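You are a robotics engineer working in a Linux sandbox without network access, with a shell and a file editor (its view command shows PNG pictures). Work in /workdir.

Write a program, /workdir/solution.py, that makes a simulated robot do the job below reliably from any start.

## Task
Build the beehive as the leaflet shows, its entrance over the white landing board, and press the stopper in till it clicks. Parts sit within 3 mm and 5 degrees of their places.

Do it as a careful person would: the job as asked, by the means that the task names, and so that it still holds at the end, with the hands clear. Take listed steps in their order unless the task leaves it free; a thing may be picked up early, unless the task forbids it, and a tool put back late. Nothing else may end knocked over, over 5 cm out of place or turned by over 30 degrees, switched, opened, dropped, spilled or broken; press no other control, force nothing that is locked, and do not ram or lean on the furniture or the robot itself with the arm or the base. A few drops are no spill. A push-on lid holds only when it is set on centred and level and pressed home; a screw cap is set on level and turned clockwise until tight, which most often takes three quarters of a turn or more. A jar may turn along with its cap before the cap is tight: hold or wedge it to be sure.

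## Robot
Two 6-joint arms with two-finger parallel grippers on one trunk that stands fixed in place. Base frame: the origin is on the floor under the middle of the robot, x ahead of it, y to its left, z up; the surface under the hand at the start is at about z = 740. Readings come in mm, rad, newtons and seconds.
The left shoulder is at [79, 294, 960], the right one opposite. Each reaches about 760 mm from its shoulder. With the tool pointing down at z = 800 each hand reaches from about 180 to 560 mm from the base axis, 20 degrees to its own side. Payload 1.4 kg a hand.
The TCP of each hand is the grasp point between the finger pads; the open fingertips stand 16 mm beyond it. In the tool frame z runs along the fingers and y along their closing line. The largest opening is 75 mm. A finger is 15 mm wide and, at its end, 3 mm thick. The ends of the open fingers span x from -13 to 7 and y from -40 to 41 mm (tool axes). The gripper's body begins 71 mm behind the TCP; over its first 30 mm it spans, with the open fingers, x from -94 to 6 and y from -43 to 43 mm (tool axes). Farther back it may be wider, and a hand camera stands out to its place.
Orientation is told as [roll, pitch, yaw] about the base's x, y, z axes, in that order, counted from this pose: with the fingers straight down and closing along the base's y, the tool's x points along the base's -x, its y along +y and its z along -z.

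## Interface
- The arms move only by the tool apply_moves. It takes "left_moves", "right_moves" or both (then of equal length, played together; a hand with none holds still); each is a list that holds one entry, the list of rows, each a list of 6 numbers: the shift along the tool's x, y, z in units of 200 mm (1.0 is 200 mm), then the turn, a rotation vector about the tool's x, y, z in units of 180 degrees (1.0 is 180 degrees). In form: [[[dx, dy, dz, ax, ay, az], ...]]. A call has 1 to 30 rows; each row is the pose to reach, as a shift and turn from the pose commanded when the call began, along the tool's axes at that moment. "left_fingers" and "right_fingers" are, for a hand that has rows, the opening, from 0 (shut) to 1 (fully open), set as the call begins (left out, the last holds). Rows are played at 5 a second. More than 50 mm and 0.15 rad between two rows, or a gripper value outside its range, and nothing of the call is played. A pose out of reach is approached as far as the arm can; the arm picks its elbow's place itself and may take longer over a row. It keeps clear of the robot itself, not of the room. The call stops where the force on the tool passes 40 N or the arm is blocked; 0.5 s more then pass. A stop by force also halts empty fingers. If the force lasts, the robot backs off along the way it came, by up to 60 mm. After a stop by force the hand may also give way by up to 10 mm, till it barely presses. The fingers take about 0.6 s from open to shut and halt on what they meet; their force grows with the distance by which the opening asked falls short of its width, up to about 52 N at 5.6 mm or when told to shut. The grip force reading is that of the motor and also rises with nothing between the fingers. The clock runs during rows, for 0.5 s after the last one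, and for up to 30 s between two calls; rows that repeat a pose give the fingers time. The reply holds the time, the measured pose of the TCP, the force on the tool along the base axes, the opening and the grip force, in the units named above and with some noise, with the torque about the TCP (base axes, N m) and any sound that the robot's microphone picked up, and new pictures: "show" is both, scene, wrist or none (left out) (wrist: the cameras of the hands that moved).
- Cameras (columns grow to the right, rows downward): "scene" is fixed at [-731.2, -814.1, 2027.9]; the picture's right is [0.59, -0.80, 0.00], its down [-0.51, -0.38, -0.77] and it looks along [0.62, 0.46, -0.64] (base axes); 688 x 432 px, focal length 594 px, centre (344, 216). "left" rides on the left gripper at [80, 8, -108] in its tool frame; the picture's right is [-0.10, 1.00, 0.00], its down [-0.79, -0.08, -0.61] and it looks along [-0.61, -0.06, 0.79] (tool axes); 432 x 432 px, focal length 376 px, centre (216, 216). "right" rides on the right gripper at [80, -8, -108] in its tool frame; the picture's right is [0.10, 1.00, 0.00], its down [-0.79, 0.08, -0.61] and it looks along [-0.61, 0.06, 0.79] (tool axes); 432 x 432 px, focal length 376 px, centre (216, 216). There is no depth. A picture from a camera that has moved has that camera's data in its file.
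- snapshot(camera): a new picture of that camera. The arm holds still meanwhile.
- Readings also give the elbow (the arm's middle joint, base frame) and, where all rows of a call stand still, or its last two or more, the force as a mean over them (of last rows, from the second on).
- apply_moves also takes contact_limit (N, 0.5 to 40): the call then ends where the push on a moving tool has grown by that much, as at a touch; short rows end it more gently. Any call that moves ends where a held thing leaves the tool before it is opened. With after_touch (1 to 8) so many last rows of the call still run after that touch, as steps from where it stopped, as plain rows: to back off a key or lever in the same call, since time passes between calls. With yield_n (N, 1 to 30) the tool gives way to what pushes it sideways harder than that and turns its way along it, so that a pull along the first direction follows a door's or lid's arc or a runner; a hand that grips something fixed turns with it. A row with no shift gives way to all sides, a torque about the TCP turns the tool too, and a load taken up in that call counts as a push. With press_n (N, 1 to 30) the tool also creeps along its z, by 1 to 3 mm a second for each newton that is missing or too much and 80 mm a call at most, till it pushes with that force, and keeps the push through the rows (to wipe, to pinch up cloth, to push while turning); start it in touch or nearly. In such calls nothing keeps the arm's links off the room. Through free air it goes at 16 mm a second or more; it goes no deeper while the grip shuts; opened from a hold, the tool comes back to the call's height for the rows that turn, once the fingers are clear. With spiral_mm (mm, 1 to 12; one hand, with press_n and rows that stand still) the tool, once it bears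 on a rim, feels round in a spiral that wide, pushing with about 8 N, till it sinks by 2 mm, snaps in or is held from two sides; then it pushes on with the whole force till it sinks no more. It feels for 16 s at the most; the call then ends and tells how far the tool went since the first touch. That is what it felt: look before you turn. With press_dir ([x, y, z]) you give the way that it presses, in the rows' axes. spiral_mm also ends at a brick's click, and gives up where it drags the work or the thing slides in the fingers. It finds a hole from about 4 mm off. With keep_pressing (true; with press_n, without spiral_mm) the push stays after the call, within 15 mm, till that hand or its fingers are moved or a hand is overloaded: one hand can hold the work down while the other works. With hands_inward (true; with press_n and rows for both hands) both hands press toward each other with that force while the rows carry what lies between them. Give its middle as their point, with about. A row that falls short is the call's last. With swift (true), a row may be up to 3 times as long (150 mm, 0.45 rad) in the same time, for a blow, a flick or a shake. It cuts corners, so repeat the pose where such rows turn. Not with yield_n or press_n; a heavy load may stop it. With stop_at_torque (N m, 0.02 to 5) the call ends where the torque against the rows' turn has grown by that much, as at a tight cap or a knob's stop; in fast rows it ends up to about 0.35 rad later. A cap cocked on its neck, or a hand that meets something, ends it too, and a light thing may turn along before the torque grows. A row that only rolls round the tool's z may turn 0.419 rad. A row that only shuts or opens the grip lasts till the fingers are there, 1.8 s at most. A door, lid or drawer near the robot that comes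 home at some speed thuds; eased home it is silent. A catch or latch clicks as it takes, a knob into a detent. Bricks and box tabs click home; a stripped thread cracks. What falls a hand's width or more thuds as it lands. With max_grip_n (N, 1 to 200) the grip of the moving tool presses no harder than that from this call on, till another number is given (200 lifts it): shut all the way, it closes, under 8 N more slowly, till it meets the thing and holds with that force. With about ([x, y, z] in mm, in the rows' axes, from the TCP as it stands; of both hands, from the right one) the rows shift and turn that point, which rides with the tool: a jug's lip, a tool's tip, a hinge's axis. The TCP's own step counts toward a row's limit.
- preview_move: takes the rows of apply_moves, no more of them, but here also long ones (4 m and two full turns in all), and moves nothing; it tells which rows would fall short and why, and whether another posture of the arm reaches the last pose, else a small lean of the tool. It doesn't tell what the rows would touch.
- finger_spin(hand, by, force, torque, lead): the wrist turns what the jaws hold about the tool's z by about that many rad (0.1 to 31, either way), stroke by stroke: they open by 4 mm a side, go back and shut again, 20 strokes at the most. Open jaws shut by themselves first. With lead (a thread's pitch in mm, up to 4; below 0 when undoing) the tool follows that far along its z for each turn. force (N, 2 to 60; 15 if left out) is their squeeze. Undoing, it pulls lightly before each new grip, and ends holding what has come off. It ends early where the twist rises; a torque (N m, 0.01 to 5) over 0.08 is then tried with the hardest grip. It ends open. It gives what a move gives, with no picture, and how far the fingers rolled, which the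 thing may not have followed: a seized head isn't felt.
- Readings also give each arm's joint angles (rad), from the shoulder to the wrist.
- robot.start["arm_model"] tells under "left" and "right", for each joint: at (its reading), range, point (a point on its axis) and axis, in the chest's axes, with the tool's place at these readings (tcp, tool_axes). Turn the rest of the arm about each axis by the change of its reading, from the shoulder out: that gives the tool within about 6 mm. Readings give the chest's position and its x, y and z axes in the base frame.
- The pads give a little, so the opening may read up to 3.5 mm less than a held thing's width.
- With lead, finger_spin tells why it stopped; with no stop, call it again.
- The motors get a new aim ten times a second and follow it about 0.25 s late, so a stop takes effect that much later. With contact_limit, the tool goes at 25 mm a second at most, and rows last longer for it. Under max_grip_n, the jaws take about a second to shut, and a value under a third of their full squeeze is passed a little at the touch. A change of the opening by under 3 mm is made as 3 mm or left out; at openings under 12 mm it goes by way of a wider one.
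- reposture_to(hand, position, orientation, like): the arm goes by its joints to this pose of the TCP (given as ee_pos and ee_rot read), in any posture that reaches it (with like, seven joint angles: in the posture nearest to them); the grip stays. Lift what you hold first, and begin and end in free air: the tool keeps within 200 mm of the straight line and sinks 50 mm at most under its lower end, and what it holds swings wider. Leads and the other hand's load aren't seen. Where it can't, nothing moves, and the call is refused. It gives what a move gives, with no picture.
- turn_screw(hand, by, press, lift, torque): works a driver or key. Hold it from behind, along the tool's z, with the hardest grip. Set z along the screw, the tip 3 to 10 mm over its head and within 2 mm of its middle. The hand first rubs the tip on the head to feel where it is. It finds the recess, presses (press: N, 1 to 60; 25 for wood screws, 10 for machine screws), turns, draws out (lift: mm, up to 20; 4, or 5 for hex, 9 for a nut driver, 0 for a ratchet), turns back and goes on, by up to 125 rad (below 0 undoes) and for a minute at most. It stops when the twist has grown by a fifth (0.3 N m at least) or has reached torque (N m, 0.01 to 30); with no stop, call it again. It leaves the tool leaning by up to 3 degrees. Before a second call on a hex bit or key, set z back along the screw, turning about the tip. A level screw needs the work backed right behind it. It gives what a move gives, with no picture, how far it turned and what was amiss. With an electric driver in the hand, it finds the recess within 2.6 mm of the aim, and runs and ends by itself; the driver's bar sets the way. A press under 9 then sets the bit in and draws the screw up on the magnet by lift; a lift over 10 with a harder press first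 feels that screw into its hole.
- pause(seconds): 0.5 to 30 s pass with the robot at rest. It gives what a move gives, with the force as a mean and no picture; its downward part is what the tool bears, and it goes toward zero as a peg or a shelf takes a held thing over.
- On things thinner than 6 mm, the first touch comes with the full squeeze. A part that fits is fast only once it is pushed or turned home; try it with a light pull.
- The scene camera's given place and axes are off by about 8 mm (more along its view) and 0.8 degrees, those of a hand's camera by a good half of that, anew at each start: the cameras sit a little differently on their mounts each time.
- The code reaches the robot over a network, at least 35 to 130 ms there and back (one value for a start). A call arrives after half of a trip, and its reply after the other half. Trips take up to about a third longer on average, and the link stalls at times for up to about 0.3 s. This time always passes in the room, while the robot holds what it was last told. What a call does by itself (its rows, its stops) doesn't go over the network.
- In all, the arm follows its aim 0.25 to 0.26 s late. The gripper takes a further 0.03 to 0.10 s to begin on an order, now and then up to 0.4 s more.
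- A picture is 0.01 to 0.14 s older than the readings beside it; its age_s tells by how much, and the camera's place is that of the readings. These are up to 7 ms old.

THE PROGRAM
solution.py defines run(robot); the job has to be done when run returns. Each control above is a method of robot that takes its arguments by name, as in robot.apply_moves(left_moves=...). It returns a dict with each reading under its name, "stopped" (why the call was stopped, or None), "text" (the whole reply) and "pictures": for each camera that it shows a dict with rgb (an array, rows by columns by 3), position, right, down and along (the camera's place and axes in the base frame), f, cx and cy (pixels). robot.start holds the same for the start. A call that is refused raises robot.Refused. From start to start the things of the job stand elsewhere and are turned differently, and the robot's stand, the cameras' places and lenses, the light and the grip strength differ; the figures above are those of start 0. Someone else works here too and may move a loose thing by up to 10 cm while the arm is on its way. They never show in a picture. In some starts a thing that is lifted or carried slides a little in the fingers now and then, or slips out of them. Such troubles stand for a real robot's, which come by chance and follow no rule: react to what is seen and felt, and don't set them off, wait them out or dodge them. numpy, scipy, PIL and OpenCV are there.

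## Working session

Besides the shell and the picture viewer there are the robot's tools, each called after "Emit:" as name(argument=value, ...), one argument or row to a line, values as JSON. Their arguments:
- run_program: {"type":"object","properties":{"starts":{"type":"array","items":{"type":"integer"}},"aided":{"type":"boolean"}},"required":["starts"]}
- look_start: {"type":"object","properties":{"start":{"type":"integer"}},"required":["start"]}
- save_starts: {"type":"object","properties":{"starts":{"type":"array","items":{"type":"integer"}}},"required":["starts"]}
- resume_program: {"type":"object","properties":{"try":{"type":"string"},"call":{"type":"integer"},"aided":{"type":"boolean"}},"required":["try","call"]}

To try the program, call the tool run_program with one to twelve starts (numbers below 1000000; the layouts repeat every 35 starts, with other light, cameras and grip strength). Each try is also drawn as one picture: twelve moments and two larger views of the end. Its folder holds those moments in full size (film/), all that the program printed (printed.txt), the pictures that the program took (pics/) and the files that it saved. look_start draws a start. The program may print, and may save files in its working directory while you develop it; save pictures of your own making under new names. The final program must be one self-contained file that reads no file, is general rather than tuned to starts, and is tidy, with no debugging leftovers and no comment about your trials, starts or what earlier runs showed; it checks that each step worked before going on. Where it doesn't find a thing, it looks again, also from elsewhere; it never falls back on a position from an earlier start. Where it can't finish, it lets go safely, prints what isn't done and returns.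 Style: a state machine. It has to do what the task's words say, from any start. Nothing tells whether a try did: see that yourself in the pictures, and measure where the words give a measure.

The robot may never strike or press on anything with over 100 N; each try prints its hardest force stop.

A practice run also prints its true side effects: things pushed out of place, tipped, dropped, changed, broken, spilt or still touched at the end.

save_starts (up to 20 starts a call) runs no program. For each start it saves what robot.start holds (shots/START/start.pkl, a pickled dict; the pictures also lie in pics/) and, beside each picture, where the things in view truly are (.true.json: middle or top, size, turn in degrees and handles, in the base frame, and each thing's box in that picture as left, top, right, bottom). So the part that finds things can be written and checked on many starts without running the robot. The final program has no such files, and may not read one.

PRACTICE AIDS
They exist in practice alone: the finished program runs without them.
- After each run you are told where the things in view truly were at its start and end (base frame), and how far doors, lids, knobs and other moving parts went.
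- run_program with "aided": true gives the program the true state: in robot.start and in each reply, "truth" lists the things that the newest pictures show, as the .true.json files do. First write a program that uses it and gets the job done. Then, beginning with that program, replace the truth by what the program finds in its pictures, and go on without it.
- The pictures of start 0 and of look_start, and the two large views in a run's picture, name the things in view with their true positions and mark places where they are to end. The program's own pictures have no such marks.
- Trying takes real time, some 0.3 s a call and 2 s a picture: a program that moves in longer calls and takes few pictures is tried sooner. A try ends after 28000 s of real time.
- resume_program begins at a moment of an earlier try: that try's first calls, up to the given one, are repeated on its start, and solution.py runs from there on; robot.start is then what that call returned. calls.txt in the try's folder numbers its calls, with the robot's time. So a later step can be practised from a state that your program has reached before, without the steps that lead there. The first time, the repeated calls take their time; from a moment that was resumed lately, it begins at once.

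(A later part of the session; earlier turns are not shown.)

```bash
cd /workdir; cat dev/src/a_geometry.py dev/src/b_models.py
```

```text
"""Builds the beehive of the leaflet with two arms and their hand cameras.

Every part is found by its colour and measured by fitting its edges. One Kalman filter
holds the parts' poses together with the errors of the arms and of the camera mounts.
A state machine fetches the parts in the leaflet's order, lines each one up by sight,
sets it in and checks it. Lengths are in mm, angles in rad, poses are 4 x 4 matrices.
"""
import collections
import enum
import functools
import itertools
from dataclasses import dataclass

import cv2
import numpy as np
from scipy.linalg import block_diag
from scipy.spatial.transform import Rotation

# ---------------------------------------------------------------- geometry

X, Y, Z = 0, 1, 2
TABLE = 740.0
WORK_AREA = np.array([[130.0, -600.0], [900.0, 820.0]])
inv = np.linalg.inv
norm = np.linalg.norm
rad = np.radians


def turn(axis, angle):
    """Poses turned about a coordinate axis."""
    i, j = (axis + 1) % 3, (axis + 2) % 3
    pose = np.zeros(np.shape(angle) + (4, 4)) + np.eye(4)
    pose[..., i, i] = pose[..., j, j] = np.cos(angle)
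    pose[..., j, i] = np.sin(angle)
    pose[..., i, j] = -np.sin(angle)
    return pose


def shift(vector):
    """Poses shifted by vectors."""
    pose = np.zeros(np.shape(vector)[:-1] + (4, 4)) + np.eye(4)
    pose[..., :3, 3] = vector
    return pose


def lift(height):
    return shift([0, 0, height])


def as_pose(step):
    """The pose of a shift and a rotation vector."""
    pose = shift(step[:3])
    pose[:3, :3] = Rotation.from_rotvec(step[3:]).as_matrix()
    return pose


def as_step(pose):
    """The shift and rotation vector of poses."""
    return np.concatenate([pose[..., :3, 3], Rotation.from_matrix(pose[..., :3, :3]).as_rotvec()], -1)


def carry(pose, points):
    """Points moved by poses."""
    return points @ np.swapaxes(pose[..., :3, :3], -1, -2) + pose[..., None, :3, 3]


def adjoint(pose):
    """Takes small steps in a pose's own axes to steps in the base frame."""
    axes, place = pose[:3, :3], pose[:3, 3]
    return np.block([[axes, np.cross(place, axes.T).T], [np.zeros((3, 3)), axes]])


def unit(vectors):
    return vectors / (norm(vectors, axis=-1, keepdims=True) + 1e-12)


def heading(pose):
    return np.arctan2(pose[1, 0], pose[0, 0])


def lean(pose):
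    return np.arccos(np.clip(pose[2, 2], -1, 1))


def in_work_area(points):
    return np.all((points[..., :2] > WORK_AREA[0]) & (points[..., :2] < WORK_AREA[1]), axis=-1)


def cuboid(low, high):
    return np.array(list(itertools.product(*zip(low, high))), float)


# ---------------------------------------------------------------- kinematics

DOWN = turn(Y, np.pi)
JOINT_AXES = (Z, Y, Y, Y, X, Z)
LINKS = np.array([[20, 0, 0], [0, 0, 264], [245, 0, 60], [0, 0, -74], [0, 0, 0], [-44, 0, -166.3]])
LINK_MASSES = ((1, 1.5, (0, 0, 132)), (2, 1.0, (125, 0, 55)), (3, 0.45, (0, 0, -55)),
               (4, 0.4, (0, 0, 0)), (5, 0.7, (-5, 0, -80)))
UPPER_ARM, FOREARM = norm(LINKS[1]), norm(LINKS[2])
ELBOW_STRAIGHT = np.arctan2(60, 245) - np.pi / 2
JOINT_LOW = np.array([-2.0, -1.2, -1.12, -3.1, -1.53, -2.05])
JOINT_HIGH = np.array([2.0, 2.05, 1.48, -0.04, 1.53, 2.05])


def tool_pose(place, bearing, tilt):
    """The tool with its fingers tilted from straight down toward a bearing."""
    return shift(place) @ turn(Z, bearing) @ turn(Y, -tilt) @ DOWN


def chain(root, joints):
    """The frames of the six joints and, last, of the tool."""
    pose, frames = root, []
    for j, axis in enumerate(JOINT_AXES):
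        frames.append(pose @ turn(axis, joints[..., j]))
        pose = frames[-1] @ shift(LINKS[j])
    return frames + [pose @ DOWN]


def joint_twists(frames):
    """How each joint moves the tool, as steps in the base frame."""
    axes = np.array([frame[:3, axis] for frame, axis in zip(frames, JOINT_AXES)])
    points = np.array([frame[:3, 3] for frame in frames[:6]])
    return np.c_[np.cross(points, axes), axes].T


def gravity_torques(joints, masses):
    """The joints' torques from masses, each given by its frame in the chain, its kg and its centre."""
    frames = chain(np.eye(4), joints)
    torques = np.zeros(joints.shape)
    for link, mass, centre in masses:
        place = frames[link] @ np.r_[centre, 1]
        for j in range(1, min(link + 1, 6)):
            lever, axis = place - frames[j][..., 3], frames[j][..., JOINT_AXES[j]]
            torques[..., j] += 9.81e-3 * mass * (lever[..., X] * axis[..., Y] - lever[..., Y] * axis[..., X])
    return torques


def to_polar(joints):
    """Joint angles as swing, the wrist's radius and height, pitch, yaw and roll."""
    polar = np.array(joints, float)
    upper, fore = joints[..., 1], joints[..., 1] + joints[..., 2] - ELBOW_STRAIGHT
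    polar[..., 1] = UPPER_ARM * np.sin(upper) + FOREARM * np.sin(fore)
    polar[..., 2] = UPPER_ARM * np.cos(upper) + FOREARM * np.cos(fore)
    polar[..., 3] = joints[..., 1:4].sum(-1)
    return polar


def from_polar(polar):
    """The reverse of to_polar; out of reach, the arm comes out straight."""
    joints = np.array(polar, float)
    span = np.hypot(polar[..., 1], polar[..., 2])
    bend = np.arccos(np.clip((span ** 2 - UPPER_ARM ** 2 - FOREARM ** 2) / (2 * UPPER_ARM * FOREARM), -1, 1))
    joints[..., 1] = (np.arctan2(polar[..., 1], polar[..., 2])
                      - np.arctan2(FOREARM * np.sin(bend), UPPER_ARM + FOREARM * np.cos(bend)))
    joints[..., 2] = bend + ELBOW_STRAIGHT
    joints[..., 3] = polar[..., 3] - joints[..., 1] - joints[..., 2]
    return joints


def solve_joints(root, tool):
    """The joint angles that put the tool at these poses."""
    flange = inv(root) @ tool @ DOWN @ shift(-LINKS[5])
    wrist = flange[..., :3, 3]
    swing = np.arctan2(wrist[..., Y], wrist[..., X])
    rest = turn(Z, -swing) @ flange
    pitch = np.arctan2(rest[..., 0, 2], rest[..., 2, 2])
    return from_polar(np.stack([
        swing,
        np.hypot(wrist[..., X], wrist[..., Y]) - LINKS[0, X] - LINKS[3, Z] * np.sin(pitch),
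        wrist[..., Z] - LINKS[3, Z] * np.cos(pitch),
        pitch,
        np.arcsin(np.clip(-rest[..., 1, 2], -1, 1)),
        np.arctan2(rest[..., 1, 0], rest[..., 1, 1])], -1))


def joint_margin(joints):
    """How far the joints are from their nearest limit."""
    return np.minimum(joints - JOINT_LOW, JOINT_HIGH - joints).min(-1)


# ---------------------------------------------------------------- shapes

AXES = np.eye(3)


class Shape:
    """The solids of a thing and points along its edges, in its own frame."""

    def __init__(self):
        self.boxes, self.rods, self.hulls, self.trim = np.zeros((0, 2, 3)), [], [], []
        self.points, self.tangents, self.edges = np.zeros((0, 3)), np.zeros((0, 3)), np.zeros(0, int)

    def edge(self, points, tangents):
        self.edges = np.r_[self.edges, np.full(len(points), len(self.points))]
        self.tangents = np.vstack([self.tangents, np.broadcast_to(tangents, points.shape)])
        self.points = np.vstack([self.points, points])
        return self

    def wires(self, low, high):
        for a, b in itertools.combinations(cuboid(low, high), 2):
            if np.count_nonzero(b - a) == 1:
                count = int(1.9 * norm(b - a) ** 0.5) - 2
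                self.edge(np.linspace(a, b, max(count, 1) + 2)[1:-1], unit(b - a))
        return self

    def ring(self, centre, radius, axis=Z):
        angle = np.linspace(0, 2 * np.pi, 4 * int(3 + radius / 3), endpoint=False)[:, None]
        u, v = AXES[(axis + 1) % 3], AXES[(axis + 2) % 3]
        points = centre + radius * (np.cos(angle) * u + np.sin(angle) * v)
        for arc in np.split(np.c_[points, np.cos(angle) * v - np.sin(angle) * u], 4):
            self.edge(arc[:, :3], arc[:, 3:])
        return self

    def solid(self, low, high, painted=True):
        self.boxes = np.vstack([self.boxes, [[low, high]]])
        (self.hulls if painted else self.trim).append(cuboid(low, high))
        return self

    def box(self, low, high, painted=True):
        return self.solid(low, high, painted).wires(low, high)

    def rod(self, foot, radius, length, axis=Z, painted=True):
        foot = np.array(foot, float)
        self.rods.append((foot, radius, length, axis))
        rim = Shape().ring(foot, radius, axis).points
        (self.hulls if painted else self.trim).append(np.vstack([rim, rim + length * AXES[axis]]))
        return self

    def bounds(self):
        return np.array([self.points.min(0), self.points.max(0)])

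    def radius(self):
        return norm(self.points, axis=1).max()

    def solids(self):
        return self.hulls + self.trim

    def outline(self, eye):
        """Edge points, their directions and edge numbers, with the flanks of round solids."""
        points, tangents, edges = [self.points], [self.tangents], [self.edges]
        for foot, radius, length, axis in self.rods:
            toward = (eye - foot) * (1 - AXES[axis])
            cosine = min(radius / (norm(toward) + 1e-9), 1)
            along = np.linspace(0, length, int(length / 4) + 4)[1:-1, None] * AXES[axis]
            for side in (-1, 1):
                out = cosine * unit(toward) + side * np.sqrt(1 - cosine ** 2) * np.cross(AXES[axis], unit(toward))
                edges.append(np.full(len(along), sum(map(len, points))))
                points.append(foot + radius * out + along)
                tangents.append(np.tile(AXES[axis], (len(along), 1)))
        return np.vstack(points), np.vstack(tangents), np.concatenate(edges)

    def hides(self, eye, points, inset):
        """Which points the solids, shrunk by an inset, hide from the eye."""
        rays = points - eye + 1e-7
        near, far = ((self.boxes[:, k, None] + sign * inset - eye) / rays for k, sign in ((0, 1), (1, -1)))
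        spans = list(zip(np.minimum(near, far).max(2), np.maximum(near, far).min(2)))
        for foot, radius, length, axis in self.rods:
            start, flat = (eye - foot) * (1 - AXES[axis]), rays * (1 - AXES[axis])
            a, b = (flat ** 2).sum(1), flat @ start
            root = np.sqrt(np.maximum(b * b - a * (start @ start - (radius - inset) ** 2), 0))
            ends = (foot[axis] + np.array([[inset], [length - inset]]) - eye[axis]) / rays[:, axis]
            spans.append((np.maximum((-b - root) / a, ends.min(0)), np.minimum((root - b) / a, ends.max(0))))
        return np.any([(enter < leave) & (enter < 1) & (leave > 0) for enter, leave in spans], axis=0)

    def distance(self, points):
        """From points to the nearest solid; below zero inside one."""
        gaps = [np.maximum(low - points, points - high) for low, high in self.boxes]
        for foot, radius, length, axis in self.rods:
            along = (points - foot)[:, axis]
            gaps.append(np.c_[norm((points - foot) * (1 - AXES[axis]), axis=1) - radius,
                              np.maximum(-along, along - length)])
        return np.min([norm(np.maximum(gap, 0), axis=1) + np.minimum(gap.max(1), 0) for gap in gaps], axis=0)


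def pegged(shape, height):
    for corner in (-60, 60):
        shape.rod((corner, corner, height), 4, 8, painted=False)
    return shape


def hive_box(height):
    outer, inner, foot, top = 69.85, 50.15, 0.3, height - 0.35
    shape = Shape().wires((-outer, -outer, foot), (outer, outer, top)).wires((-inner, -inner, foot), (inner, inner, top))
    for near, far in ((-outer, -inner), (inner, outer)):
        shape.solid((near, -outer, foot), (far, outer, top)).solid((-outer, near, foot), (outer, far, top))
    return pegged(shape, top)


def peg_spots(height):
    return [np.array([(c, c, height + 3), (c * 0.7, c, height), (c, c * 0.7, height)]) for c in (-60, 60)]


def hole_spots(y):
    return [np.array([(0, y, 25), (-14, y, 33), (14, y, 33)])]


# ---------------------------------------------------------------- the kit

@dataclass(eq=False)
class Kind:
    """A kind of thing. Its frame has z up from its underside and the hive's front toward -y."""
    name: str
    colour: str
    shape: Shape
    turns: int = 1          # equal positions in one turn about z; 0 if it is round
    spots: tuple = ()       # marks that tell its quarter turns apart: a point and two beside it
    holds: tuple = ()       # where to take it: the fingertips' place, their bearing, its width, a penalty
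    depth: float = 0.0      # how far it travels into its seat
    entry: tuple = (0, 0, -1)
    mass: float = 0.01      # kg
    back: tuple = None      # where a fingertip can push it home
    core: tuple = None      # the middle of a part that topples easily
    rests: tuple = (0,)     # the turns about x, in degrees, in which it can lie
    leans: tuple = ()       # turns from which it falls into one of these

    def spins(self):
        return turn(Z, np.linspace(0, 2 * np.pi, self.turns or 24, endpoint=False))

    def stance(self, degrees, axis=0.0):
        """Its pose on the level of the origin, with its middle over it, when tipped about a level axis."""
        pose = turn(Z, axis) @ turn(X, rad(degrees)) @ turn(Z, -axis) @ shift(-self.shape.bounds().mean(0))
        return lift(self.shape.points[:, Z].min() - carry(pose, self.shape.points)[:, Z].min()) @ pose


def both_ways(place, bearing, width, penalty=0.0):
    return [(place, bearing, width, penalty), (place, bearing + np.pi, width, penalty)]


FLOOR = Kind("hive floor", "dark",
             pegged(Shape().box((-83.8, -83.8, 0.3), (83.8, 83.8, 27.7)), 27.7)
             .box((-30.1, -114.3, 16), (30.1, -83.8, 25.8), False),
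             spots=peg_spots(28) + [np.array([(0, -102, 25), (-55, -108, 25), (55, -108, 25)])])
NEST = Kind("yellow nest box", "yellow",
            hive_box(50).box((-50.15, -49.9, 34.2), (-43.2, 49.9, 41.2), False)
            .box((43.2, -49.9, 34.2), (50.15, 49.9, 41.2), False)
            .ring((0, -69.85, 24.5), 7.5, Y).ring((0, -50.15, 24.5), 7.5, Y),
            spots=peg_spots(50) + hole_spots(-70) + hole_spots(-50), depth=9, mass=0.29,
            holds=both_ways((0, 60, 24), 0, 20) + both_ways((0, -60, 24), 0, 20, 0.3))
BROOD = Kind("green brood box", "green", hive_box(50), turns=2, spots=peg_spots(50), depth=9, mass=0.29,
             holds=both_ways((0, 60, 24), 0, 20) + both_ways((60, 0, 24), np.pi / 2, 20))
HONEY = Kind("blue honey box", "blue",
             hive_box(36).box((-50.15, -37.9, 0.4), (50.15, 37.9, 5.3), False)
             .rod((-24, 0, 5.3), 18.8, 6.5, painted=False).ring((-24, 0, 11.8), 18.8).ring((-24, 0, 11.8), 14.85)
             .rod((24, 0, 5.3), 18.8, 6.5, painted=False).ring((24, 0, 11.8), 18.8).ring((24, 0, 11.8), 14.85),
             turns=2, spots=peg_spots(36), depth=9, mass=0.23,
             holds=both_ways((0, 60, 10), 0, 20) + both_ways((60, 0, 15), np.pi / 2, 20, 0.3))
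ROOF = Kind("red hive roof", "red",
            Shape().box((-75.8, -75.8, 0.4), (75.8, 75.8, 17.9)).ring((0, 0, 17.8), 8.3)
            .box((-54.85, -59.5, 17.9), (-37.5, 59.5, 35.5)).box((37.5, -59.5, 17.9), (54.85, 59.5, 35.5)),
            turns=2, depth=9, mass=0.27,
            holds=both_ways((46, 0, 20), np.pi / 2, 18))
DIVIDER = Kind("brood divider", "pale",
               Shape().box((-48.7, -48.7, 0.3), (48.7, 48.7, 6)).box((-6.75, -31.4, 6), (6.75, 31.4, 23.7))
               .ring((-26, 0, 6), 13.9).ring((26, 0, 6), 13.9),
               turns=2, depth=8, mass=0.04,
               holds=[((0, 0, 8.5), np.pi / 2, 14, 0), ((0, 0, 8.5), 0, 63, 2.5)])
SPOUT = Kind("entrance spout", "brown",
             Shape().box((-12.8, -19.7, 0.4), (12.8, -0.3, 25.5)).ring((0, -19.7, 13), 4, Y)
             .rod((0, -0.3, 13), 6.9, 17.9, Y).ring((0, 17.6, 13), 6.8, Y),
             depth=18, entry=(0, 1, 0), back=(0, -20, 17), core=(0, -10, 13), rests=(0, 90), leans=(12, 25),
             holds=(both_ways((0, -11, 5), np.pi / 2, 26) + [((0, -16, 10), np.pi / 2, 26, 0.4)]
                    + both_ways((0, -1, 4), 0, 38, 1.5)))
CUP = Kind("feeder cup", "orange",
           Shape().rod((0, 0, 0.3), 13.95, 26.4).ring((0, 0, 0.3), 13.9).ring((0, 0, 26.7), 14).ring((0, 0, 26.7), 11),
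           turns=0, depth=6.5, core=(0, 0, 13.5), rests=(0, 90, 180), leans=(12, 25, 105, 120),
           holds=[((0, 0, 9.5), 0, 28, 0)])
STOPPER = Kind("vent stopper", "pale",
               Shape().rod((0, 0, 11.1), 13, 14.8).rod((0, 0, 0.1), 7.6, 11)
               .ring((0, 0, 25.9), 12.9).ring((0, 0, 11.1), 12.9).ring((0, 0, 0.1), 6.8),
               turns=0, depth=11, back=(0, 0, 26), core=(0, 0, 18.5), rests=(0, 90, 180), leans=(8, 15, 105, 120),
               holds=[((0, 0, 13.5), 0, 26, 0)])
HOLDER = Kind("stopper holder", "dark", Shape().box((-24, -24, 0), (24, 24, 16)).ring((0, 0, 16), 9.2), turns=4)
JAR = Kind("honey jar", "orange",
           Shape().rod((0, 0, 4), 29.5, 86).ring((0, 0, 4), 28).ring((0, 0, 80), 30).ring((0, 0, 90), 30), turns=0)
LEAFLET = Kind("leaflet", "white", Shape().box((-210, 0, 0), (210, 20, 297)))
LEAFLET_LEAN = rad(27)

# The leaflet's order: each part, the part that takes it, and its seat in that part's frame.
ASSEMBLY = ((NEST, FLOOR, (0, 0, 28)), (SPOUT, NEST, (0, -70, 11.7)), (DIVIDER, NEST, (0, 0, 41.5)),
            (BROOD, NEST, (0, 0, 50)), (HONEY, BROOD, (0, 0, 50)), (CUP, HONEY, (-24, 0, 5.4)),
            (CUP, HONEY, (24, 0, 5.4)), (ROOF, HONEY, (0, 0, 36)), (STOPPER, ROOF, (0, 0, 7)))

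# The robot's own base plate, trunk and shoulders.
TRUNK = (Shape().box((-50, -440, 770), (163, 440, 859)).box((-60, -60, 770), (60, 60, 1500))
         .rod((70, 300, 845), 56, 185).rod((70, -300, 845), 56, 185))

# Cuts through a finger: height along the tool, front, back, thickness.
FINGER = ((16, -5, 7, 2), (-10, -27, 7, 6.3), (-32, -50, 7, 15.5), (-52, -92, 7, 23), (-61, -94, 7, 23))
CAMERA_CORNERS = ((87, -96), (101, -114), (72, -137), (58, -119))
PAD = np.array([-1.0, 0.0, 8.0])
FINGERTIP = np.array([5.0, 2.2, 14.4])


def finger_solids(opening, side):
    cuts = [np.array([(x, side * (opening / 2 + y), z) for x in (front, back) for y in (0, thick)])
            for z, front, back, thick in FINGER]
    return [np.vstack(pair) for pair in zip(cuts, cuts[1:])]


def hand_solids(opening):
    """Convex pieces of the gripper in the tool frame: fingers, then carriers and rail."""
    half = max(opening / 2 + 23, 36)
    return (finger_solids(opening, -1) + finger_solids(opening, 1)
            + [cuboid((-94, -half, -71), (7, half, -61)), cuboid((-94, -43, -101), (7, 43, -71))])


# Balls round the gripper's motor, the camera and its stick: centre in the tool frame, radius.
HAND_BALLS = np.array([(-44, 0, -112, 36), (-44, 0, -145, 36), (80, 0, -116, 18), (45, 0, -128, 17), (10, 0, -130, 20)])


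def arm_spheres(frames):
    """Centres and radii of balls that cover an arm from its shoulder to the back of its hand."""
    places = [frame[..., None, :3, 3] for frame in frames]
    balls = [(places[1] + np.linspace(0, 1, 6)[:, None] * (places[2] - places[1]), 48),
             (carry(frames[2], np.linspace((55, 0, 60), LINKS[2], 5)), 42), (places[4], 42)]
    return (np.concatenate([centres for centres, _ in balls] + [carry(frames[6], HAND_BALLS[:, :3])], -2),
            np.concatenate([np.full(centres.shape[-2], radius) for centres, radius in balls] + [HAND_BALLS[:, 3]]))


def hand_points(opening):
    """Points over the gripper in the tool frame, with the room to keep round each."""
    cuts, points = np.array(FINGER[::-1], float), []
    for z in (16, 10, 3, -4, -12, -21, -32, -46, -61):
        front, back, thick = (np.interp(z, cuts[:, 0], cuts[:, k]) for k in (1, 2, 3))
        points += [(x, side * (opening / 2 + y), z, 1 + max(-z, 0) / 12)
                   for x in np.linspace(front, back, 2 + int((back - front) / 20))
                   for y in (0, thick) for side in (-1, 1)]
    half = max(opening / 2 + 23, 43)
    points += [(x, y, z, 7) for x in np.linspace(-94, 7, 5) for y in np.linspace(-half, half, 5) for z in (-71, -98)]
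    points += [(x, y, z, 4) for x, z in CAMERA_CORNERS for y in (-20, 0, 20)]
    return np.array(points)
```

```bash
cd /workdir; cat dev/src/c_belief.py dev/src/d_arm.py
```

```text
# ---------------------------------------------------------------- estimation

WORLD = None


class Belief:
    """A Kalman filter over bodies that hang on one another and on the arms."""

    def __init__(self):
        self.cov = np.zeros((0, 0))
        self.members = []

    def enrol(self, member, spread):
        first = len(self.cov)
        self.cov = block_diag(self.cov, np.diag(np.square(spread)))
        self.members.append(member)
        return slice(first, len(self.cov))

    def relative(self, frame, body):
        """How errors of the state show in a body's pose as seen from another."""
        twists = np.zeros((6, len(self.cov)))
        for member, sign in ((body, 1), (frame, -1)):
            while member is not None:
                twists[:, member.slot] += sign * member.twists()
                member = member.parent
        return adjoint(inv(body.pose)) @ twists

    def doubt(self, frame, body):
        slope = self.relative(frame, body)
        return slope @ self.cov @ slope.T

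    def absorb(self, frame, body, seen, info, pull):
        """Take in a body's pose as seen from a frame, with the normal equations of its fit."""
        total = np.zeros(len(self.cov))
        for _ in range(3):
            slope = self.relative(frame, body)
            gap = as_step(inv(body.pose) @ (seen if frame is WORLD else frame.pose @ seen))
            gain = self.cov @ slope.T @ inv(np.eye(6) + info @ slope @ self.cov @ slope.T)
            step = gain @ (info @ (gap + slope @ total) + pull) - total
            for member in self.members:
                member.nudge(step[member.slot])
            total += step
        self.cov -= gain @ info @ slope @ self.cov
        self.cov = (self.cov + self.cov.T) / 2

    def rehang(self, body, parent):
        """Let a body ride on another parent, keeping what is known of it."""
        change = np.eye(len(self.cov))
        change[body.slot] = self.relative(parent, body)
        self.cov = change @ self.cov @ change.T
        body.local = body.pose if parent is None else inv(parent.pose) @ body.pose
        body.parent = parent

    def reframe(self, body, offset):
        """Move a body's frame by an exact offset."""
        change = np.eye(len(self.cov))
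        change[body.slot, body.slot] = adjoint(inv(offset))
        self.cov = change @ self.cov @ change.T
        body.local = body.local @ offset

    def loosen(self, body, spread, frame=None):
        """Add doubt to a body's pose: of steps of a frame fixed to it, or else along the base's axes."""
        slope = adjoint(inv(body.pose) @ (shift(body.pose[:3, 3]) if frame is None else frame))
        self.cov[body.slot, body.slot] += slope @ np.diag(np.square(spread)) @ slope.T

    def restart(self, body, pose, spread):
        """Forget what was known of a body and put it at a pose."""
        self.cov[body.slot] = self.cov[:, body.slot] = 0
        body.parent, body.local = WORLD, pose
        self.loosen(body, spread)

    def fade(self, states, kept, spread):
        """Let some states partly forget their value."""
        self.cov[states] *= kept
        self.cov[:, states] *= kept
        self.cov[states, states] += (1 - kept ** 2) * np.diag(np.square(spread))


class Body:
    """A rigid thing whose pose is estimated relative to a parent."""

    def __init__(self, belief, parent, local, spread):
        self.parent, self.local = parent, local
        self.slot = belief.enrol(self, spread)

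    @property
    def pose(self):
        return self.local if self.parent is None else self.parent.pose @ self.local

    def twists(self):
        return adjoint(self.pose)

    def nudge(self, step):
        self.local = self.local @ as_pose(step)


# ---------------------------------------------------------------- arms

FULL_OPENING = 75.0
STAND_SAG, STAND_SPREAD = -0.008, [20, 4, 6, 0.006, 0.006, 0]
OFFSET_SPREAD = [0.008, 0.006, 0.008, 0.05, 0.028, 0.035]
FLEX, FLEX_SPREAD = [0, 0.0005, 0.0035, 0.018, 0.04, 0], [0, 0.0008, 0.0015, 0.005, 0.03, 0]
PLAY_SPREAD = [0.0015, 0.0012, 0.001, 0.001, 0.001, 0.002]
DRIFT_SPREAD = [0.0012, 0.001, 0.0015, 0.0025, 0.0025, 0.0025]
STIFFNESS = np.array([80, 80, 80, 10, 10, 10]) * 1e3
FRICTION = np.array([0.005, 0.004, 0.011, 0.010, 0.009, 0.008])
FRICTION_PER_LOAD = np.array([0, 0.001, 0, 0, 0, 0])
SLACK = np.array([0, -0.003, -0.003, -0.001, 0, 0])
SWAY = np.array([1, 1, -1, 1, 1, -1])
ROW_SHIFT, ROW_TURN, MOST_ROWS = 44.0, 0.135, 28


def camera_pose(shot):
    pose = shift(shot["position"])
    pose[:3, :3] = Rotation.from_matrix(np.c_[shot["right"], shot["down"], shot["along"]]).as_matrix()
    return pose


class Arm:
    """One arm: where it truly is, and how to move its soft, sticking joints exactly."""

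    def __init__(self, robot, side, belief):
        self.robot, self.side, self.belief = robot, side, belief
        self.hand = 1 if side == "left" else -1
        self.root = shift([60, 300 * self.hand, 960])
        self.parent = Body(belief, None, self.root @ turn(Y, STAND_SAG), STAND_SPREAD)
        self.errors = np.outer([0, 1, 0, 0], FLEX)
        self.slot = belief.enrol(self, OFFSET_SPREAD + FLEX_SPREAD + PLAY_SPREAD + DRIFT_SPREAD)
        self.motors = None
        self.sense = np.zeros(6)
        self.slack = SLACK.copy()
        self.load = None
        self.clicked = False
        self.read(robot.start)
        self.aim = self.motors.copy()
        self.command = chain(self.root, self.aim)[-1]
        mount = inv(self.command) @ camera_pose(robot.start["pictures"][side])
        self.camera = Body(belief, self, mount, [4, 4, 4.5, 0.007, 0.007, 0.007])
        belief.absorb(WORLD, self, self.command, np.diag([1 / 9, 1 / 36, 1 / 9, 0, 0, 0]), np.zeros(6))

    def read(self, reply):
        """Take the joint angles from a reply, sharpened by its reading of the tool's pose."""
        angle, flip = reply[self.side + "_joint angles"], -self.hand
        motors = np.array([flip * angle[0], angle[1], angle[3] - np.pi / 2, angle[4] - np.pi / 2,
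                           -flip * (angle[5] - np.pi / 2), -flip * angle[6]])
        tool = shift(reply[self.side + "_ee_pos"])
        tool[:3, :3] = Rotation.from_euler("xyz", reply[self.side + "_ee_rot"]).as_matrix() @ DOWN[:3, :3]
        frames = chain(self.root, motors)
        weight = np.array([0.006] * 3 + [1.0] * 3)
        slope = weight[:, None] * adjoint(inv(frames[-1])) @ joint_twists(frames)
        motors += np.linalg.solve(slope.T @ slope + np.eye(6), slope.T @ (weight * as_step(inv(frames[-1]) @ tool)))
        self.reply, self.opening = reply, max(reply[self.side + "_grip_width"], 0.0)
        self.clicked |= any(sound in str(reply.get("heard")) for sound in ("click", "snap"))
        self.arrive(motors)

    def arrive(self, motors):
        if self.motors is not None:
            kept = np.exp(-0.03 - norm(motors - self.motors) / 0.8)
            self.errors[3] *= kept
            self.belief.fade(slice(self.slot.stop - 6, self.slot.stop), kept, DRIFT_SPREAD)
        self.motors = motors
        self.causes = np.array([np.ones(6), self.torques(motors), self.sense, np.ones(6)])
        self.nudge(np.zeros(24))

    def nudge(self, step):
        self.errors += step.reshape(4, 6)
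        self.joints = self.motors + (self.errors * self.causes).sum(0)
        self.frames = chain(self.parent.pose, self.joints)
        self.pose = self.frames[-1]

    def twists(self):
        return (joint_twists(self.frames)[:, None] * self.causes).reshape(6, 24)

    def to_motors(self, joints):
        """The readings at which the joints truly have these angles."""
        offset, flex, play, drift = self.errors
        return joints - offset - flex * self.torques(joints) - play * self.sense - drift

    def solve(self, tool):
        return solve_joints(self.parent.pose, tool)

    def margin(self, joints):
        return np.minimum(joint_margin(joints), joint_margin(joints - self.errors[0]))

    def within_limits(self, joints):
        return np.clip(joints, JOINT_LOW + 0.025 + self.errors[0], JOINT_HIGH - 0.025 + self.errors[0])

    def payload(self):
        if self.load is None:
            return ()
        return ((6, self.load.kind.mass, carry(self.load.local, self.load.shape.bounds()).mean(0)),)

    def torques(self, joints):
        return gravity_torques(joints, LINK_MASSES + self.payload())

    def friction(self, motors):
        return FRICTION + FRICTION_PER_LOAD * np.abs(self.torques(motors))

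    def lead(self, motors):
        """How far the aims have to lie off for the soft joints to rest at these angles."""
        return self.slack - 1e3 * gravity_torques(motors, self.payload()) / STIFFNESS

    def effort(self, aims):
        """The steps between aims, as shares of the longest row."""
        poses = chain(self.root, aims)[-1]
        steps = as_step(inv(poses[:-1]) @ poses[1:])
        return np.maximum(norm(steps[:, :3], axis=1) / ROW_SHIFT, norm(steps[:, 3:], axis=1) / ROW_TURN)

    def play(self, aims, opening=None, show=False, **options):
        """Send joint aims, one row each. Tells whether they were played to the end."""
        corners = np.vstack([self.aim, aims])
        pieces = np.ceil(self.effort(corners) - 0.07).clip(1).astype(int)
        poses = chain(self.root, np.vstack([np.linspace(a, b, count + 1)[1:]
                                            for a, b, count in zip(corners, corners[1:], pieces)]))[-1]
        if opening is not None:
            options[self.side + "_fingers"] = float(np.clip(opening / FULL_OPENING, 0, 1))
        while len(poses):
            rows = as_step(inv(self.command) @ poses[:MOST_ROWS]) / np.repeat([200, np.pi], 3)
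            count = int(np.argmax(np.r_[norm(rows[:, 3:], axis=1) > 0.8, True]))
            options[self.side + "_moves"] = [rows[:count].tolist()]
            try:
                self.read(self.robot.apply_moves(show="wrist" if show and count == len(poses) else "none", **options))
            except self.robot.Refused:
                self.aim = solve_joints(self.root, self.command)
                return False
            self.command, poses = poses[count - 1], poses[count:]
            if self.reply["stopped"] or "out of reach" in self.reply["text"]:
                self.resume()
                return False
        self.aim = aims[-1]
        return True

    def resume(self):
        """After a call that was cut short, the command lies about where the arm stands."""
        self.aim, self.sense, self.slack = self.motors.copy(), np.zeros(6), SLACK.copy()
        self.command = chain(self.root, self.aim)[-1]

    def follow(self, path, pace=1.0, **options):
        """Move along a close-spaced path of true joint angles, leading each joint by its friction."""
        motors = self.to_motors(np.asarray(path))
        senses = []
        for step in np.diff(motors, axis=0, prepend=[self.motors]):
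            self.sense = np.clip(self.sense + step / 0.003, -1, 1)
            senses.append(self.sense)
        aims = np.vstack([self.aim, motors + self.lead(motors) + self.friction(motors) * senses])
        clock = np.r_[0, np.cumsum(self.effort(aims) / pace + 1e-6)]
        speed = np.minimum(np.arange(1, int(clock[-1]) + 3) / 2, 1)
        speed = np.minimum(speed, speed[::-1])
        times = np.cumsum(speed) / speed.sum() * clock[-1]
        return self.play(np.array([np.interp(times, clock, aim) for aim in aims.T]).T, **options)

    def give(self, joints, force):
        """How far the aims have to lie off for the fingertips to push with a force."""
        frames = chain(self.root, joints)
        twists = joint_twists(frames)
        return force @ (twists[:3] + np.cross(twists[3:].T, (frames[-1] @ shift(PAD))[:3, 3]).T) / STIFFNESS

    def sway(self, path, strengths, pushes=np.zeros(3), **options):
        """Follow a short path, pushing with given forces, each joint rocked so that none sticks."""
        motors = self.to_motors(np.asarray(path))
        motors = motors + self.give(self.joints, pushes)
        rocking = np.outer(np.asarray(strengths) * (-1) ** np.arange(len(strengths)), SWAY) * self.friction(motors)
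        self.sense = np.zeros(6)
        return self.play(motors + self.lead(motors) + rocking, **options)

    def settle(self, joints, **options):
        """Come to rest exactly at true joint angles close by."""
        done = self.sway([joints] * 9, [2.0, 2.0, 1.7, 1.5, 1.3, 1.1, 0.9, 0.6, 0], **options)
        if done:
            miss = np.clip(self.to_motors(joints) - self.motors, -0.025, 0.025)
            self.slack += 0.8 * miss - 0.55 * np.clip(miss, -0.6 * FRICTION, 0.6 * FRICTION)
        return done

    def rest(self):
        """Aim where the arm stands, so that a stop of the other arm leaves its command as it is."""
        self.play([self.motors])

    def set_fingers(self, opening, **options):
        return self.play([self.aim] * 5, opening=opening, **options)
```

```bash
cd /workdir; cat dev/src/e_vision.py
```

```text
# ---------------------------------------------------------------- vision

# Colours against the table's: middle and spread of the logarithms of red / green,
# green / blue and brightness.
COLOURS = {
    "yellow": ((0.08, 0.65, 0.1), (0.2, 0.3, 0.9)),
    "green": ((-0.62, 0.17, -0.5), (0.28, 0.25, 1.2)),
    "blue": ((-0.55, -0.72, -0.4), (0.3, 0.3, 1.2)),
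    "red": ((0.87, -0.13, -0.3), (0.28, 0.22, 1.0)),
    "orange": ((0.4, 0.66, -0.4), (0.22, 0.34, 0.9)),
    "brown": ((0.3, 0.05, -0.7), (0.15, 0.2, 0.8)),
    "dark": ((0.15, -0.08, -1.1), (0.13, 0.19, 0.8)),
    "pale": ((0.11, 0.14, -0.1), (0.095, 0.11, 0.55)),
    "white": ((-0.18, -0.32, 0.2), (0.16, 0.17, 0.45)),
}


def log_colour(rgb):
    red, green, blue = np.moveaxis(np.log(rgb + 8.0), -1, 0)
    return np.stack([red - green, green - blue, np.maximum(np.maximum(red, green), blue)], -1)


def contrast(change):
    """The size of relative changes in red, green and blue; those of hue count double."""
    grey = change.mean(-1, keepdims=True)
    return np.sqrt(grey[..., 0] ** 2 + 4 * ((change - grey) ** 2).sum(-1))


def as_grain(along):
    """The grain that edges of these directions leave in a picture."""
    return np.c_[along[:, Y] ** 2 - along[:, X] ** 2, -2 * along[:, X] * along[:, Y]]


@dataclass
class Sighting:
    """A shape fitted to a picture: its pose before the camera, and the fit's normal equations."""
    pose: np.ndarray
    quality: float = 0.0
    count: int = 0
    info: np.ndarray = None
    pull: np.ndarray = None


class Picture:
    """A hand camera's picture, and the fitting of shapes to it. Poses are in the camera's frame."""

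    def __init__(self, shot):
        self.rgb = cv2.GaussianBlur(shot["rgb"].astype(np.float32), (0, 0), 0.7)
        self.focal, self.centre = shot["f"], np.array([shot["cx"], shot["cy"]]) - 0.5
        self.size = np.array(self.rgb.shape[1::-1])
        self.blocked = np.zeros(self.rgb.shape[:2], bool)
        self.tint = log_colour(cv2.GaussianBlur(self.rgb, (0, 0), 0.8))

    def grain(self):
        """The direction of the edge at each pixel, as the cosine and sine of twice its angle."""
        dx, dy = (cv2.Sobel(np.log(self.rgb + 12), -1, k, 1 - k) / 4 for k in (1, 0))
        field = np.stack([contrast(dx) ** 2 - contrast(dy) ** 2,
                          (contrast(dx + dy) ** 2 - contrast(dx - dy) ** 2) / 2], -1)
        field /= norm(field, axis=-1, keepdims=True) + 0.1 ** 2
        return cv2.GaussianBlur(field * ~self.blocked[..., None], (0, 0), 1.5)

    def paint(self, colour, table):
        """How well each pixel agrees with a colour, from 0 to 1."""
        middle, spread = COLOURS[colour]
        tint = self.tint - table
        if colour == "pale":
            bare = np.float32((norm(tint[..., :2], axis=-1) < 0.15) & ~self.blocked)[..., None]
            near = cv2.blur(np.dstack([tint * bare, bare]), (121, 121))
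            tint = cv2.GaussianBlur(np.float32(tint - near[..., :3] / (near[..., 3:] + 0.1)), (0, 0), 2)
        return np.float32(np.exp(-0.7 * (((tint - middle) / spread) ** 2).sum(-1) ** 2))

    def stands_out(self, spot, pose):
        """Evidence, for or against, that the first of three points differs from the other two."""
        pixels = self.project(carry(pose, spot))
        centre, *beside = np.log(self.sample(self.rgb, pixels[None])[0] + 12)
        size = abs(np.linalg.det(pixels[1:] - pixels[0])) / 2
        return np.clip(contrast(centre - beside).min() - 0.27, -0.2, 0.2) * 5 * np.clip(size / 120 - 0.2, 0, 1)

    def project(self, points):
        return points[..., :2] / np.maximum(points[..., 2:], 1) * self.focal + self.centre

    def rays(self, pixels):
        return np.concatenate([(pixels - self.centre) / self.focal, np.ones(pixels.shape[:-1] + (1,))], -1)

    def sample(self, image, pixels):
        return cv2.remap(image, pixels.astype(np.float32), None, cv2.INTER_LINEAR, borderMode=cv2.BORDER_REPLICATE)

    def silhouette(self, solids, pose, corner=(0, 0), size=None):
        """How much of each pixel convex solids cover."""
        cover = np.zeros(tuple(self.size if size is None else size)[::-1], np.uint8)
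        for solid in solids:
            points = carry(pose, solid)
            if points[:, Z].min() > 5:
                pixels = np.clip(self.project(points) - corner, -4000, 4000)
                cv2.fillConvexPoly(cover, cv2.convexHull(np.int32(pixels * 16)), 255, cv2.LINE_8, 4)
        return cover.astype(np.float32) / 255

    def block(self, solids, pose, border):
        disc = cv2.getStructuringElement(cv2.MORPH_ELLIPSE, (2 * border + 1,) * 2)
        self.blocked |= cv2.dilate(self.silhouette(solids, pose), disc) > 0

    def shows(self, points, others):
        """Which points lie in the picture with nothing known in front of them."""
        pixels = self.project(points)
        shown = (points[:, Z] > 15) & (pixels > 3).all(1) & (pixels < self.size - 4).all(1)
        shown[shown] = ~self.blocked[tuple(np.int32(pixels[shown] + 0.5).T[::-1])]
        for shape, pose in others:
            if shown.any():
                back = inv(pose)
                shown[shown] = ~shape.hides(back[:3, 3], carry(back, points[shown]), -0.4)
        return shown

    def outline(self, shape, pose, others=None):
        """A shape's edge points that face the camera; with others, only those in plain view."""
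        eye = inv(pose)[:3, 3]
        points, tangents, edges = shape.outline(eye)
        keep = ~shape.hides(eye, points, 0.25)
        if others is not None:
            keep[keep] = self.shows(carry(pose, points[keep]), others)
        points, pixels = points[keep], self.project(carry(pose, points[keep]))
        along = unit(self.project(carry(pose, points + 0.1 * tangents[keep])) - pixels)
        return points, pixels, along, edges[keep]

    def find_edges(self, pixels, along, blur):
        """For each expected edge point, the likeliest edge across from it and how strong that is."""
        across = along[:, ::-1] * [-1, 1]
        offsets = np.arange(-np.ceil(2.5 * blur) - 1.5, np.ceil(2.5 * blur) + 1.6, 0.5)
        scan = pixels[:, None] + offsets[:, None] * across[:, None]
        profile = np.mean([self.sample(self.rgb, scan + k * along[:, None]) for k in (-1.5, 0, 1.5)], axis=0) + 12
        rise, level, offsets = profile[:, 4:] - profile[:, :-4], (profile[:, 4:] + profile[:, :-4]) / 2, offsets[2:-2]
        strength = contrast(rise / level)
        inner, rows = strength[:, 1:-1], np.arange(len(pixels))
        merit = ((inner >= strength[:, :-2]) & (inner > strength[:, 2:])) * inner / (inner + 0.15)
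        merit *= np.exp(-0.5 * (offsets[1:-1] / blur) ** 2)
        best = merit.argmax(1) + 1
        weight = np.clip((strength[rows, best] - 0.03) / 0.15, 0, 1) * (merit.max(1) > 0)
        hue = rise[rows, best] / level[rows, best]
        slope = (rise * ((4 * hue - 11 / 3 * hue.mean(1, keepdims=True)) / level[rows, best])[:, None]).sum(2)
        for _ in range(2):
            best = np.clip(best + np.argmax([slope[rows, best + k] for k in (-1, 0, 1)], 0) - 1, 1, len(offsets) - 2)
        a, b, c = (slope[rows, best + k] for k in (-1, 0, 1))
        offset = offsets[best] + 0.5 * np.clip(0.5 * (a - c) / np.minimum(a - 2 * b + c, -1e-9), -1, 1)
        return pixels + offset[:, None] * across, across, weight

    def slopes(self, pose, points, across):
        """How points move across the picture as their pose changes."""
        seen = carry(pose, points)
        slope = np.c_[across, -(across * seen[:, :2]).sum(1) / seen[:, Z]] * self.focal / seen[:, Z:] @ pose[:3, :3]
        return np.c_[slope, np.cross(points, slope)]

    def fit(self, shape, pose, doubt, others=(), widest=8):
        """Draw a shape onto the picture's edges, starting from a pose with the given covariance."""
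        start, prior = inv(pose), inv(doubt)
        for blur in [b for b in (8, 6, 4, 3, 2, 1.5, 1.2) if b <= widest]:
            points, pixels, along, edges = self.outline(shape, pose, others)
            if len(points) < 10:
                return Sighting(pose)
            found, across, strength = self.find_edges(pixels, along, blur)
            for _ in range(3):
                miss = ((found - self.project(carry(pose, points))) * across).sum(1)
                slope, noise = self.slopes(pose, points, across), max(blur / 2, 0.7)
                weight = strength / (1 + (miss / noise) ** 2) ** 2
                bias = 0.2 ** 2 + (0.25 * self.focal / carry(pose, points)[:, Z]) ** 2
                weight /= 0.5 * noise ** 2 + bias * np.bincount(edges, weight)[edges]
                info, pull = slope.T @ (weight[:, None] * slope), slope.T @ (weight * miss)
                step = np.linalg.solve(info + prior, pull - prior @ as_step(start @ pose))
                pose = pose @ as_pose(step)
        quality = (strength * np.exp(-0.5 * miss ** 2 / (0.5 + 1.5 * bias))).mean()
        return Sighting(pose, quality, len(points), info, pull - info @ step)

    def match(self, shape, pose, reach, paint=None):
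        """The shift in the picture that best lays a shape on like edges and on its paint."""
        _, pixels, along, _ = self.outline(shape, pose)
        inside = (pixels > -reach).all(1) & (pixels < self.size + reach).all(1)
        if inside.sum() < 10:
            return np.zeros(2), -1.0
        pixels, along = np.int32(np.round(pixels[inside])), along[inside]
        corner, size = pixels.min(0), np.ptp(pixels, axis=0) + 1
        stencil = np.zeros((size[1], size[0], 3), np.float32)
        stencil[tuple((pixels - corner).T[::-1])] = np.c_[as_grain(along), np.zeros(len(along))] / len(along)
        layers = np.dstack([self.grain, np.zeros_like(self.blocked) if paint is None else 2 * paint - 1])
        layers = np.float32(layers * ~self.blocked[..., None])
        if paint is not None:
            cover = self.silhouette(shape.hulls, pose, corner, size)
            stencil[..., 2] = 0.5 * cover / (cover.sum() + 1)
        window = cv2.warpAffine(layers, np.c_[np.eye(2), reach - corner], tuple(map(int, size + 2 * reach)))
        _, score, _, best = cv2.minMaxLoc(cv2.matchTemplate(window, stencil, cv2.TM_CCORR))
        return np.array(best) - reach, score

    def rank(self, shape, pose, trials):
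        """How well a shape lies on like edges in each of many poses near a given one."""
        points, _, along, _ = self.outline(shape, pose)
        grain = cv2.remap(self.grain, np.float32(self.project(carry(trials, points))), None, cv2.INTER_LINEAR)
        return (grain * as_grain(along)).sum((1, 2))

    def shifted(self, pose, point, doubt, change):
        """The likeliest pose in which a point lies so many pixels aside and, if given, so much deeper."""
        def seen(step):
            place = carry(pose @ as_pose(step), point[None])[0]
            return np.r_[self.project(place), place[Z]][:len(change)]

        step = np.zeros(6)
        wanted = seen(step) + change
        for _ in range(2):
            slope = np.array([seen(step + 1e-4 * axis) - seen(step) for axis in np.eye(6)]).T / 1e-4
            step = doubt @ slope.T @ np.linalg.solve(slope @ doubt @ slope.T + 0.1 * np.eye(len(change)),
                                                     wanted - seen(step) + slope @ step)
        return pose @ as_pose(step)


def find_fingertips(pictures, count):
    """The tips of the dark fingers, from pictures with the same opening and differing backgrounds."""
    light = np.max([picture.rgb.max(2) for picture in pictures], axis=0)
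    _, labels = cv2.connectedComponents(cv2.morphologyEx(np.uint8(light < 105), cv2.MORPH_OPEN, np.ones((3, 3))))
    hand = np.isin(labels, labels[-120:]) & (labels > 0)
    hand[-1] = True
    tips = []
    for columns in np.array_split(np.arange(hand.shape[1]), count):
        rows, at = np.nonzero(hand[:, columns])
        top = rows < rows.min() + 5
        tips.append([columns[at[top]].mean(), rows.min() - 0.5])
    return np.array(tips)
```

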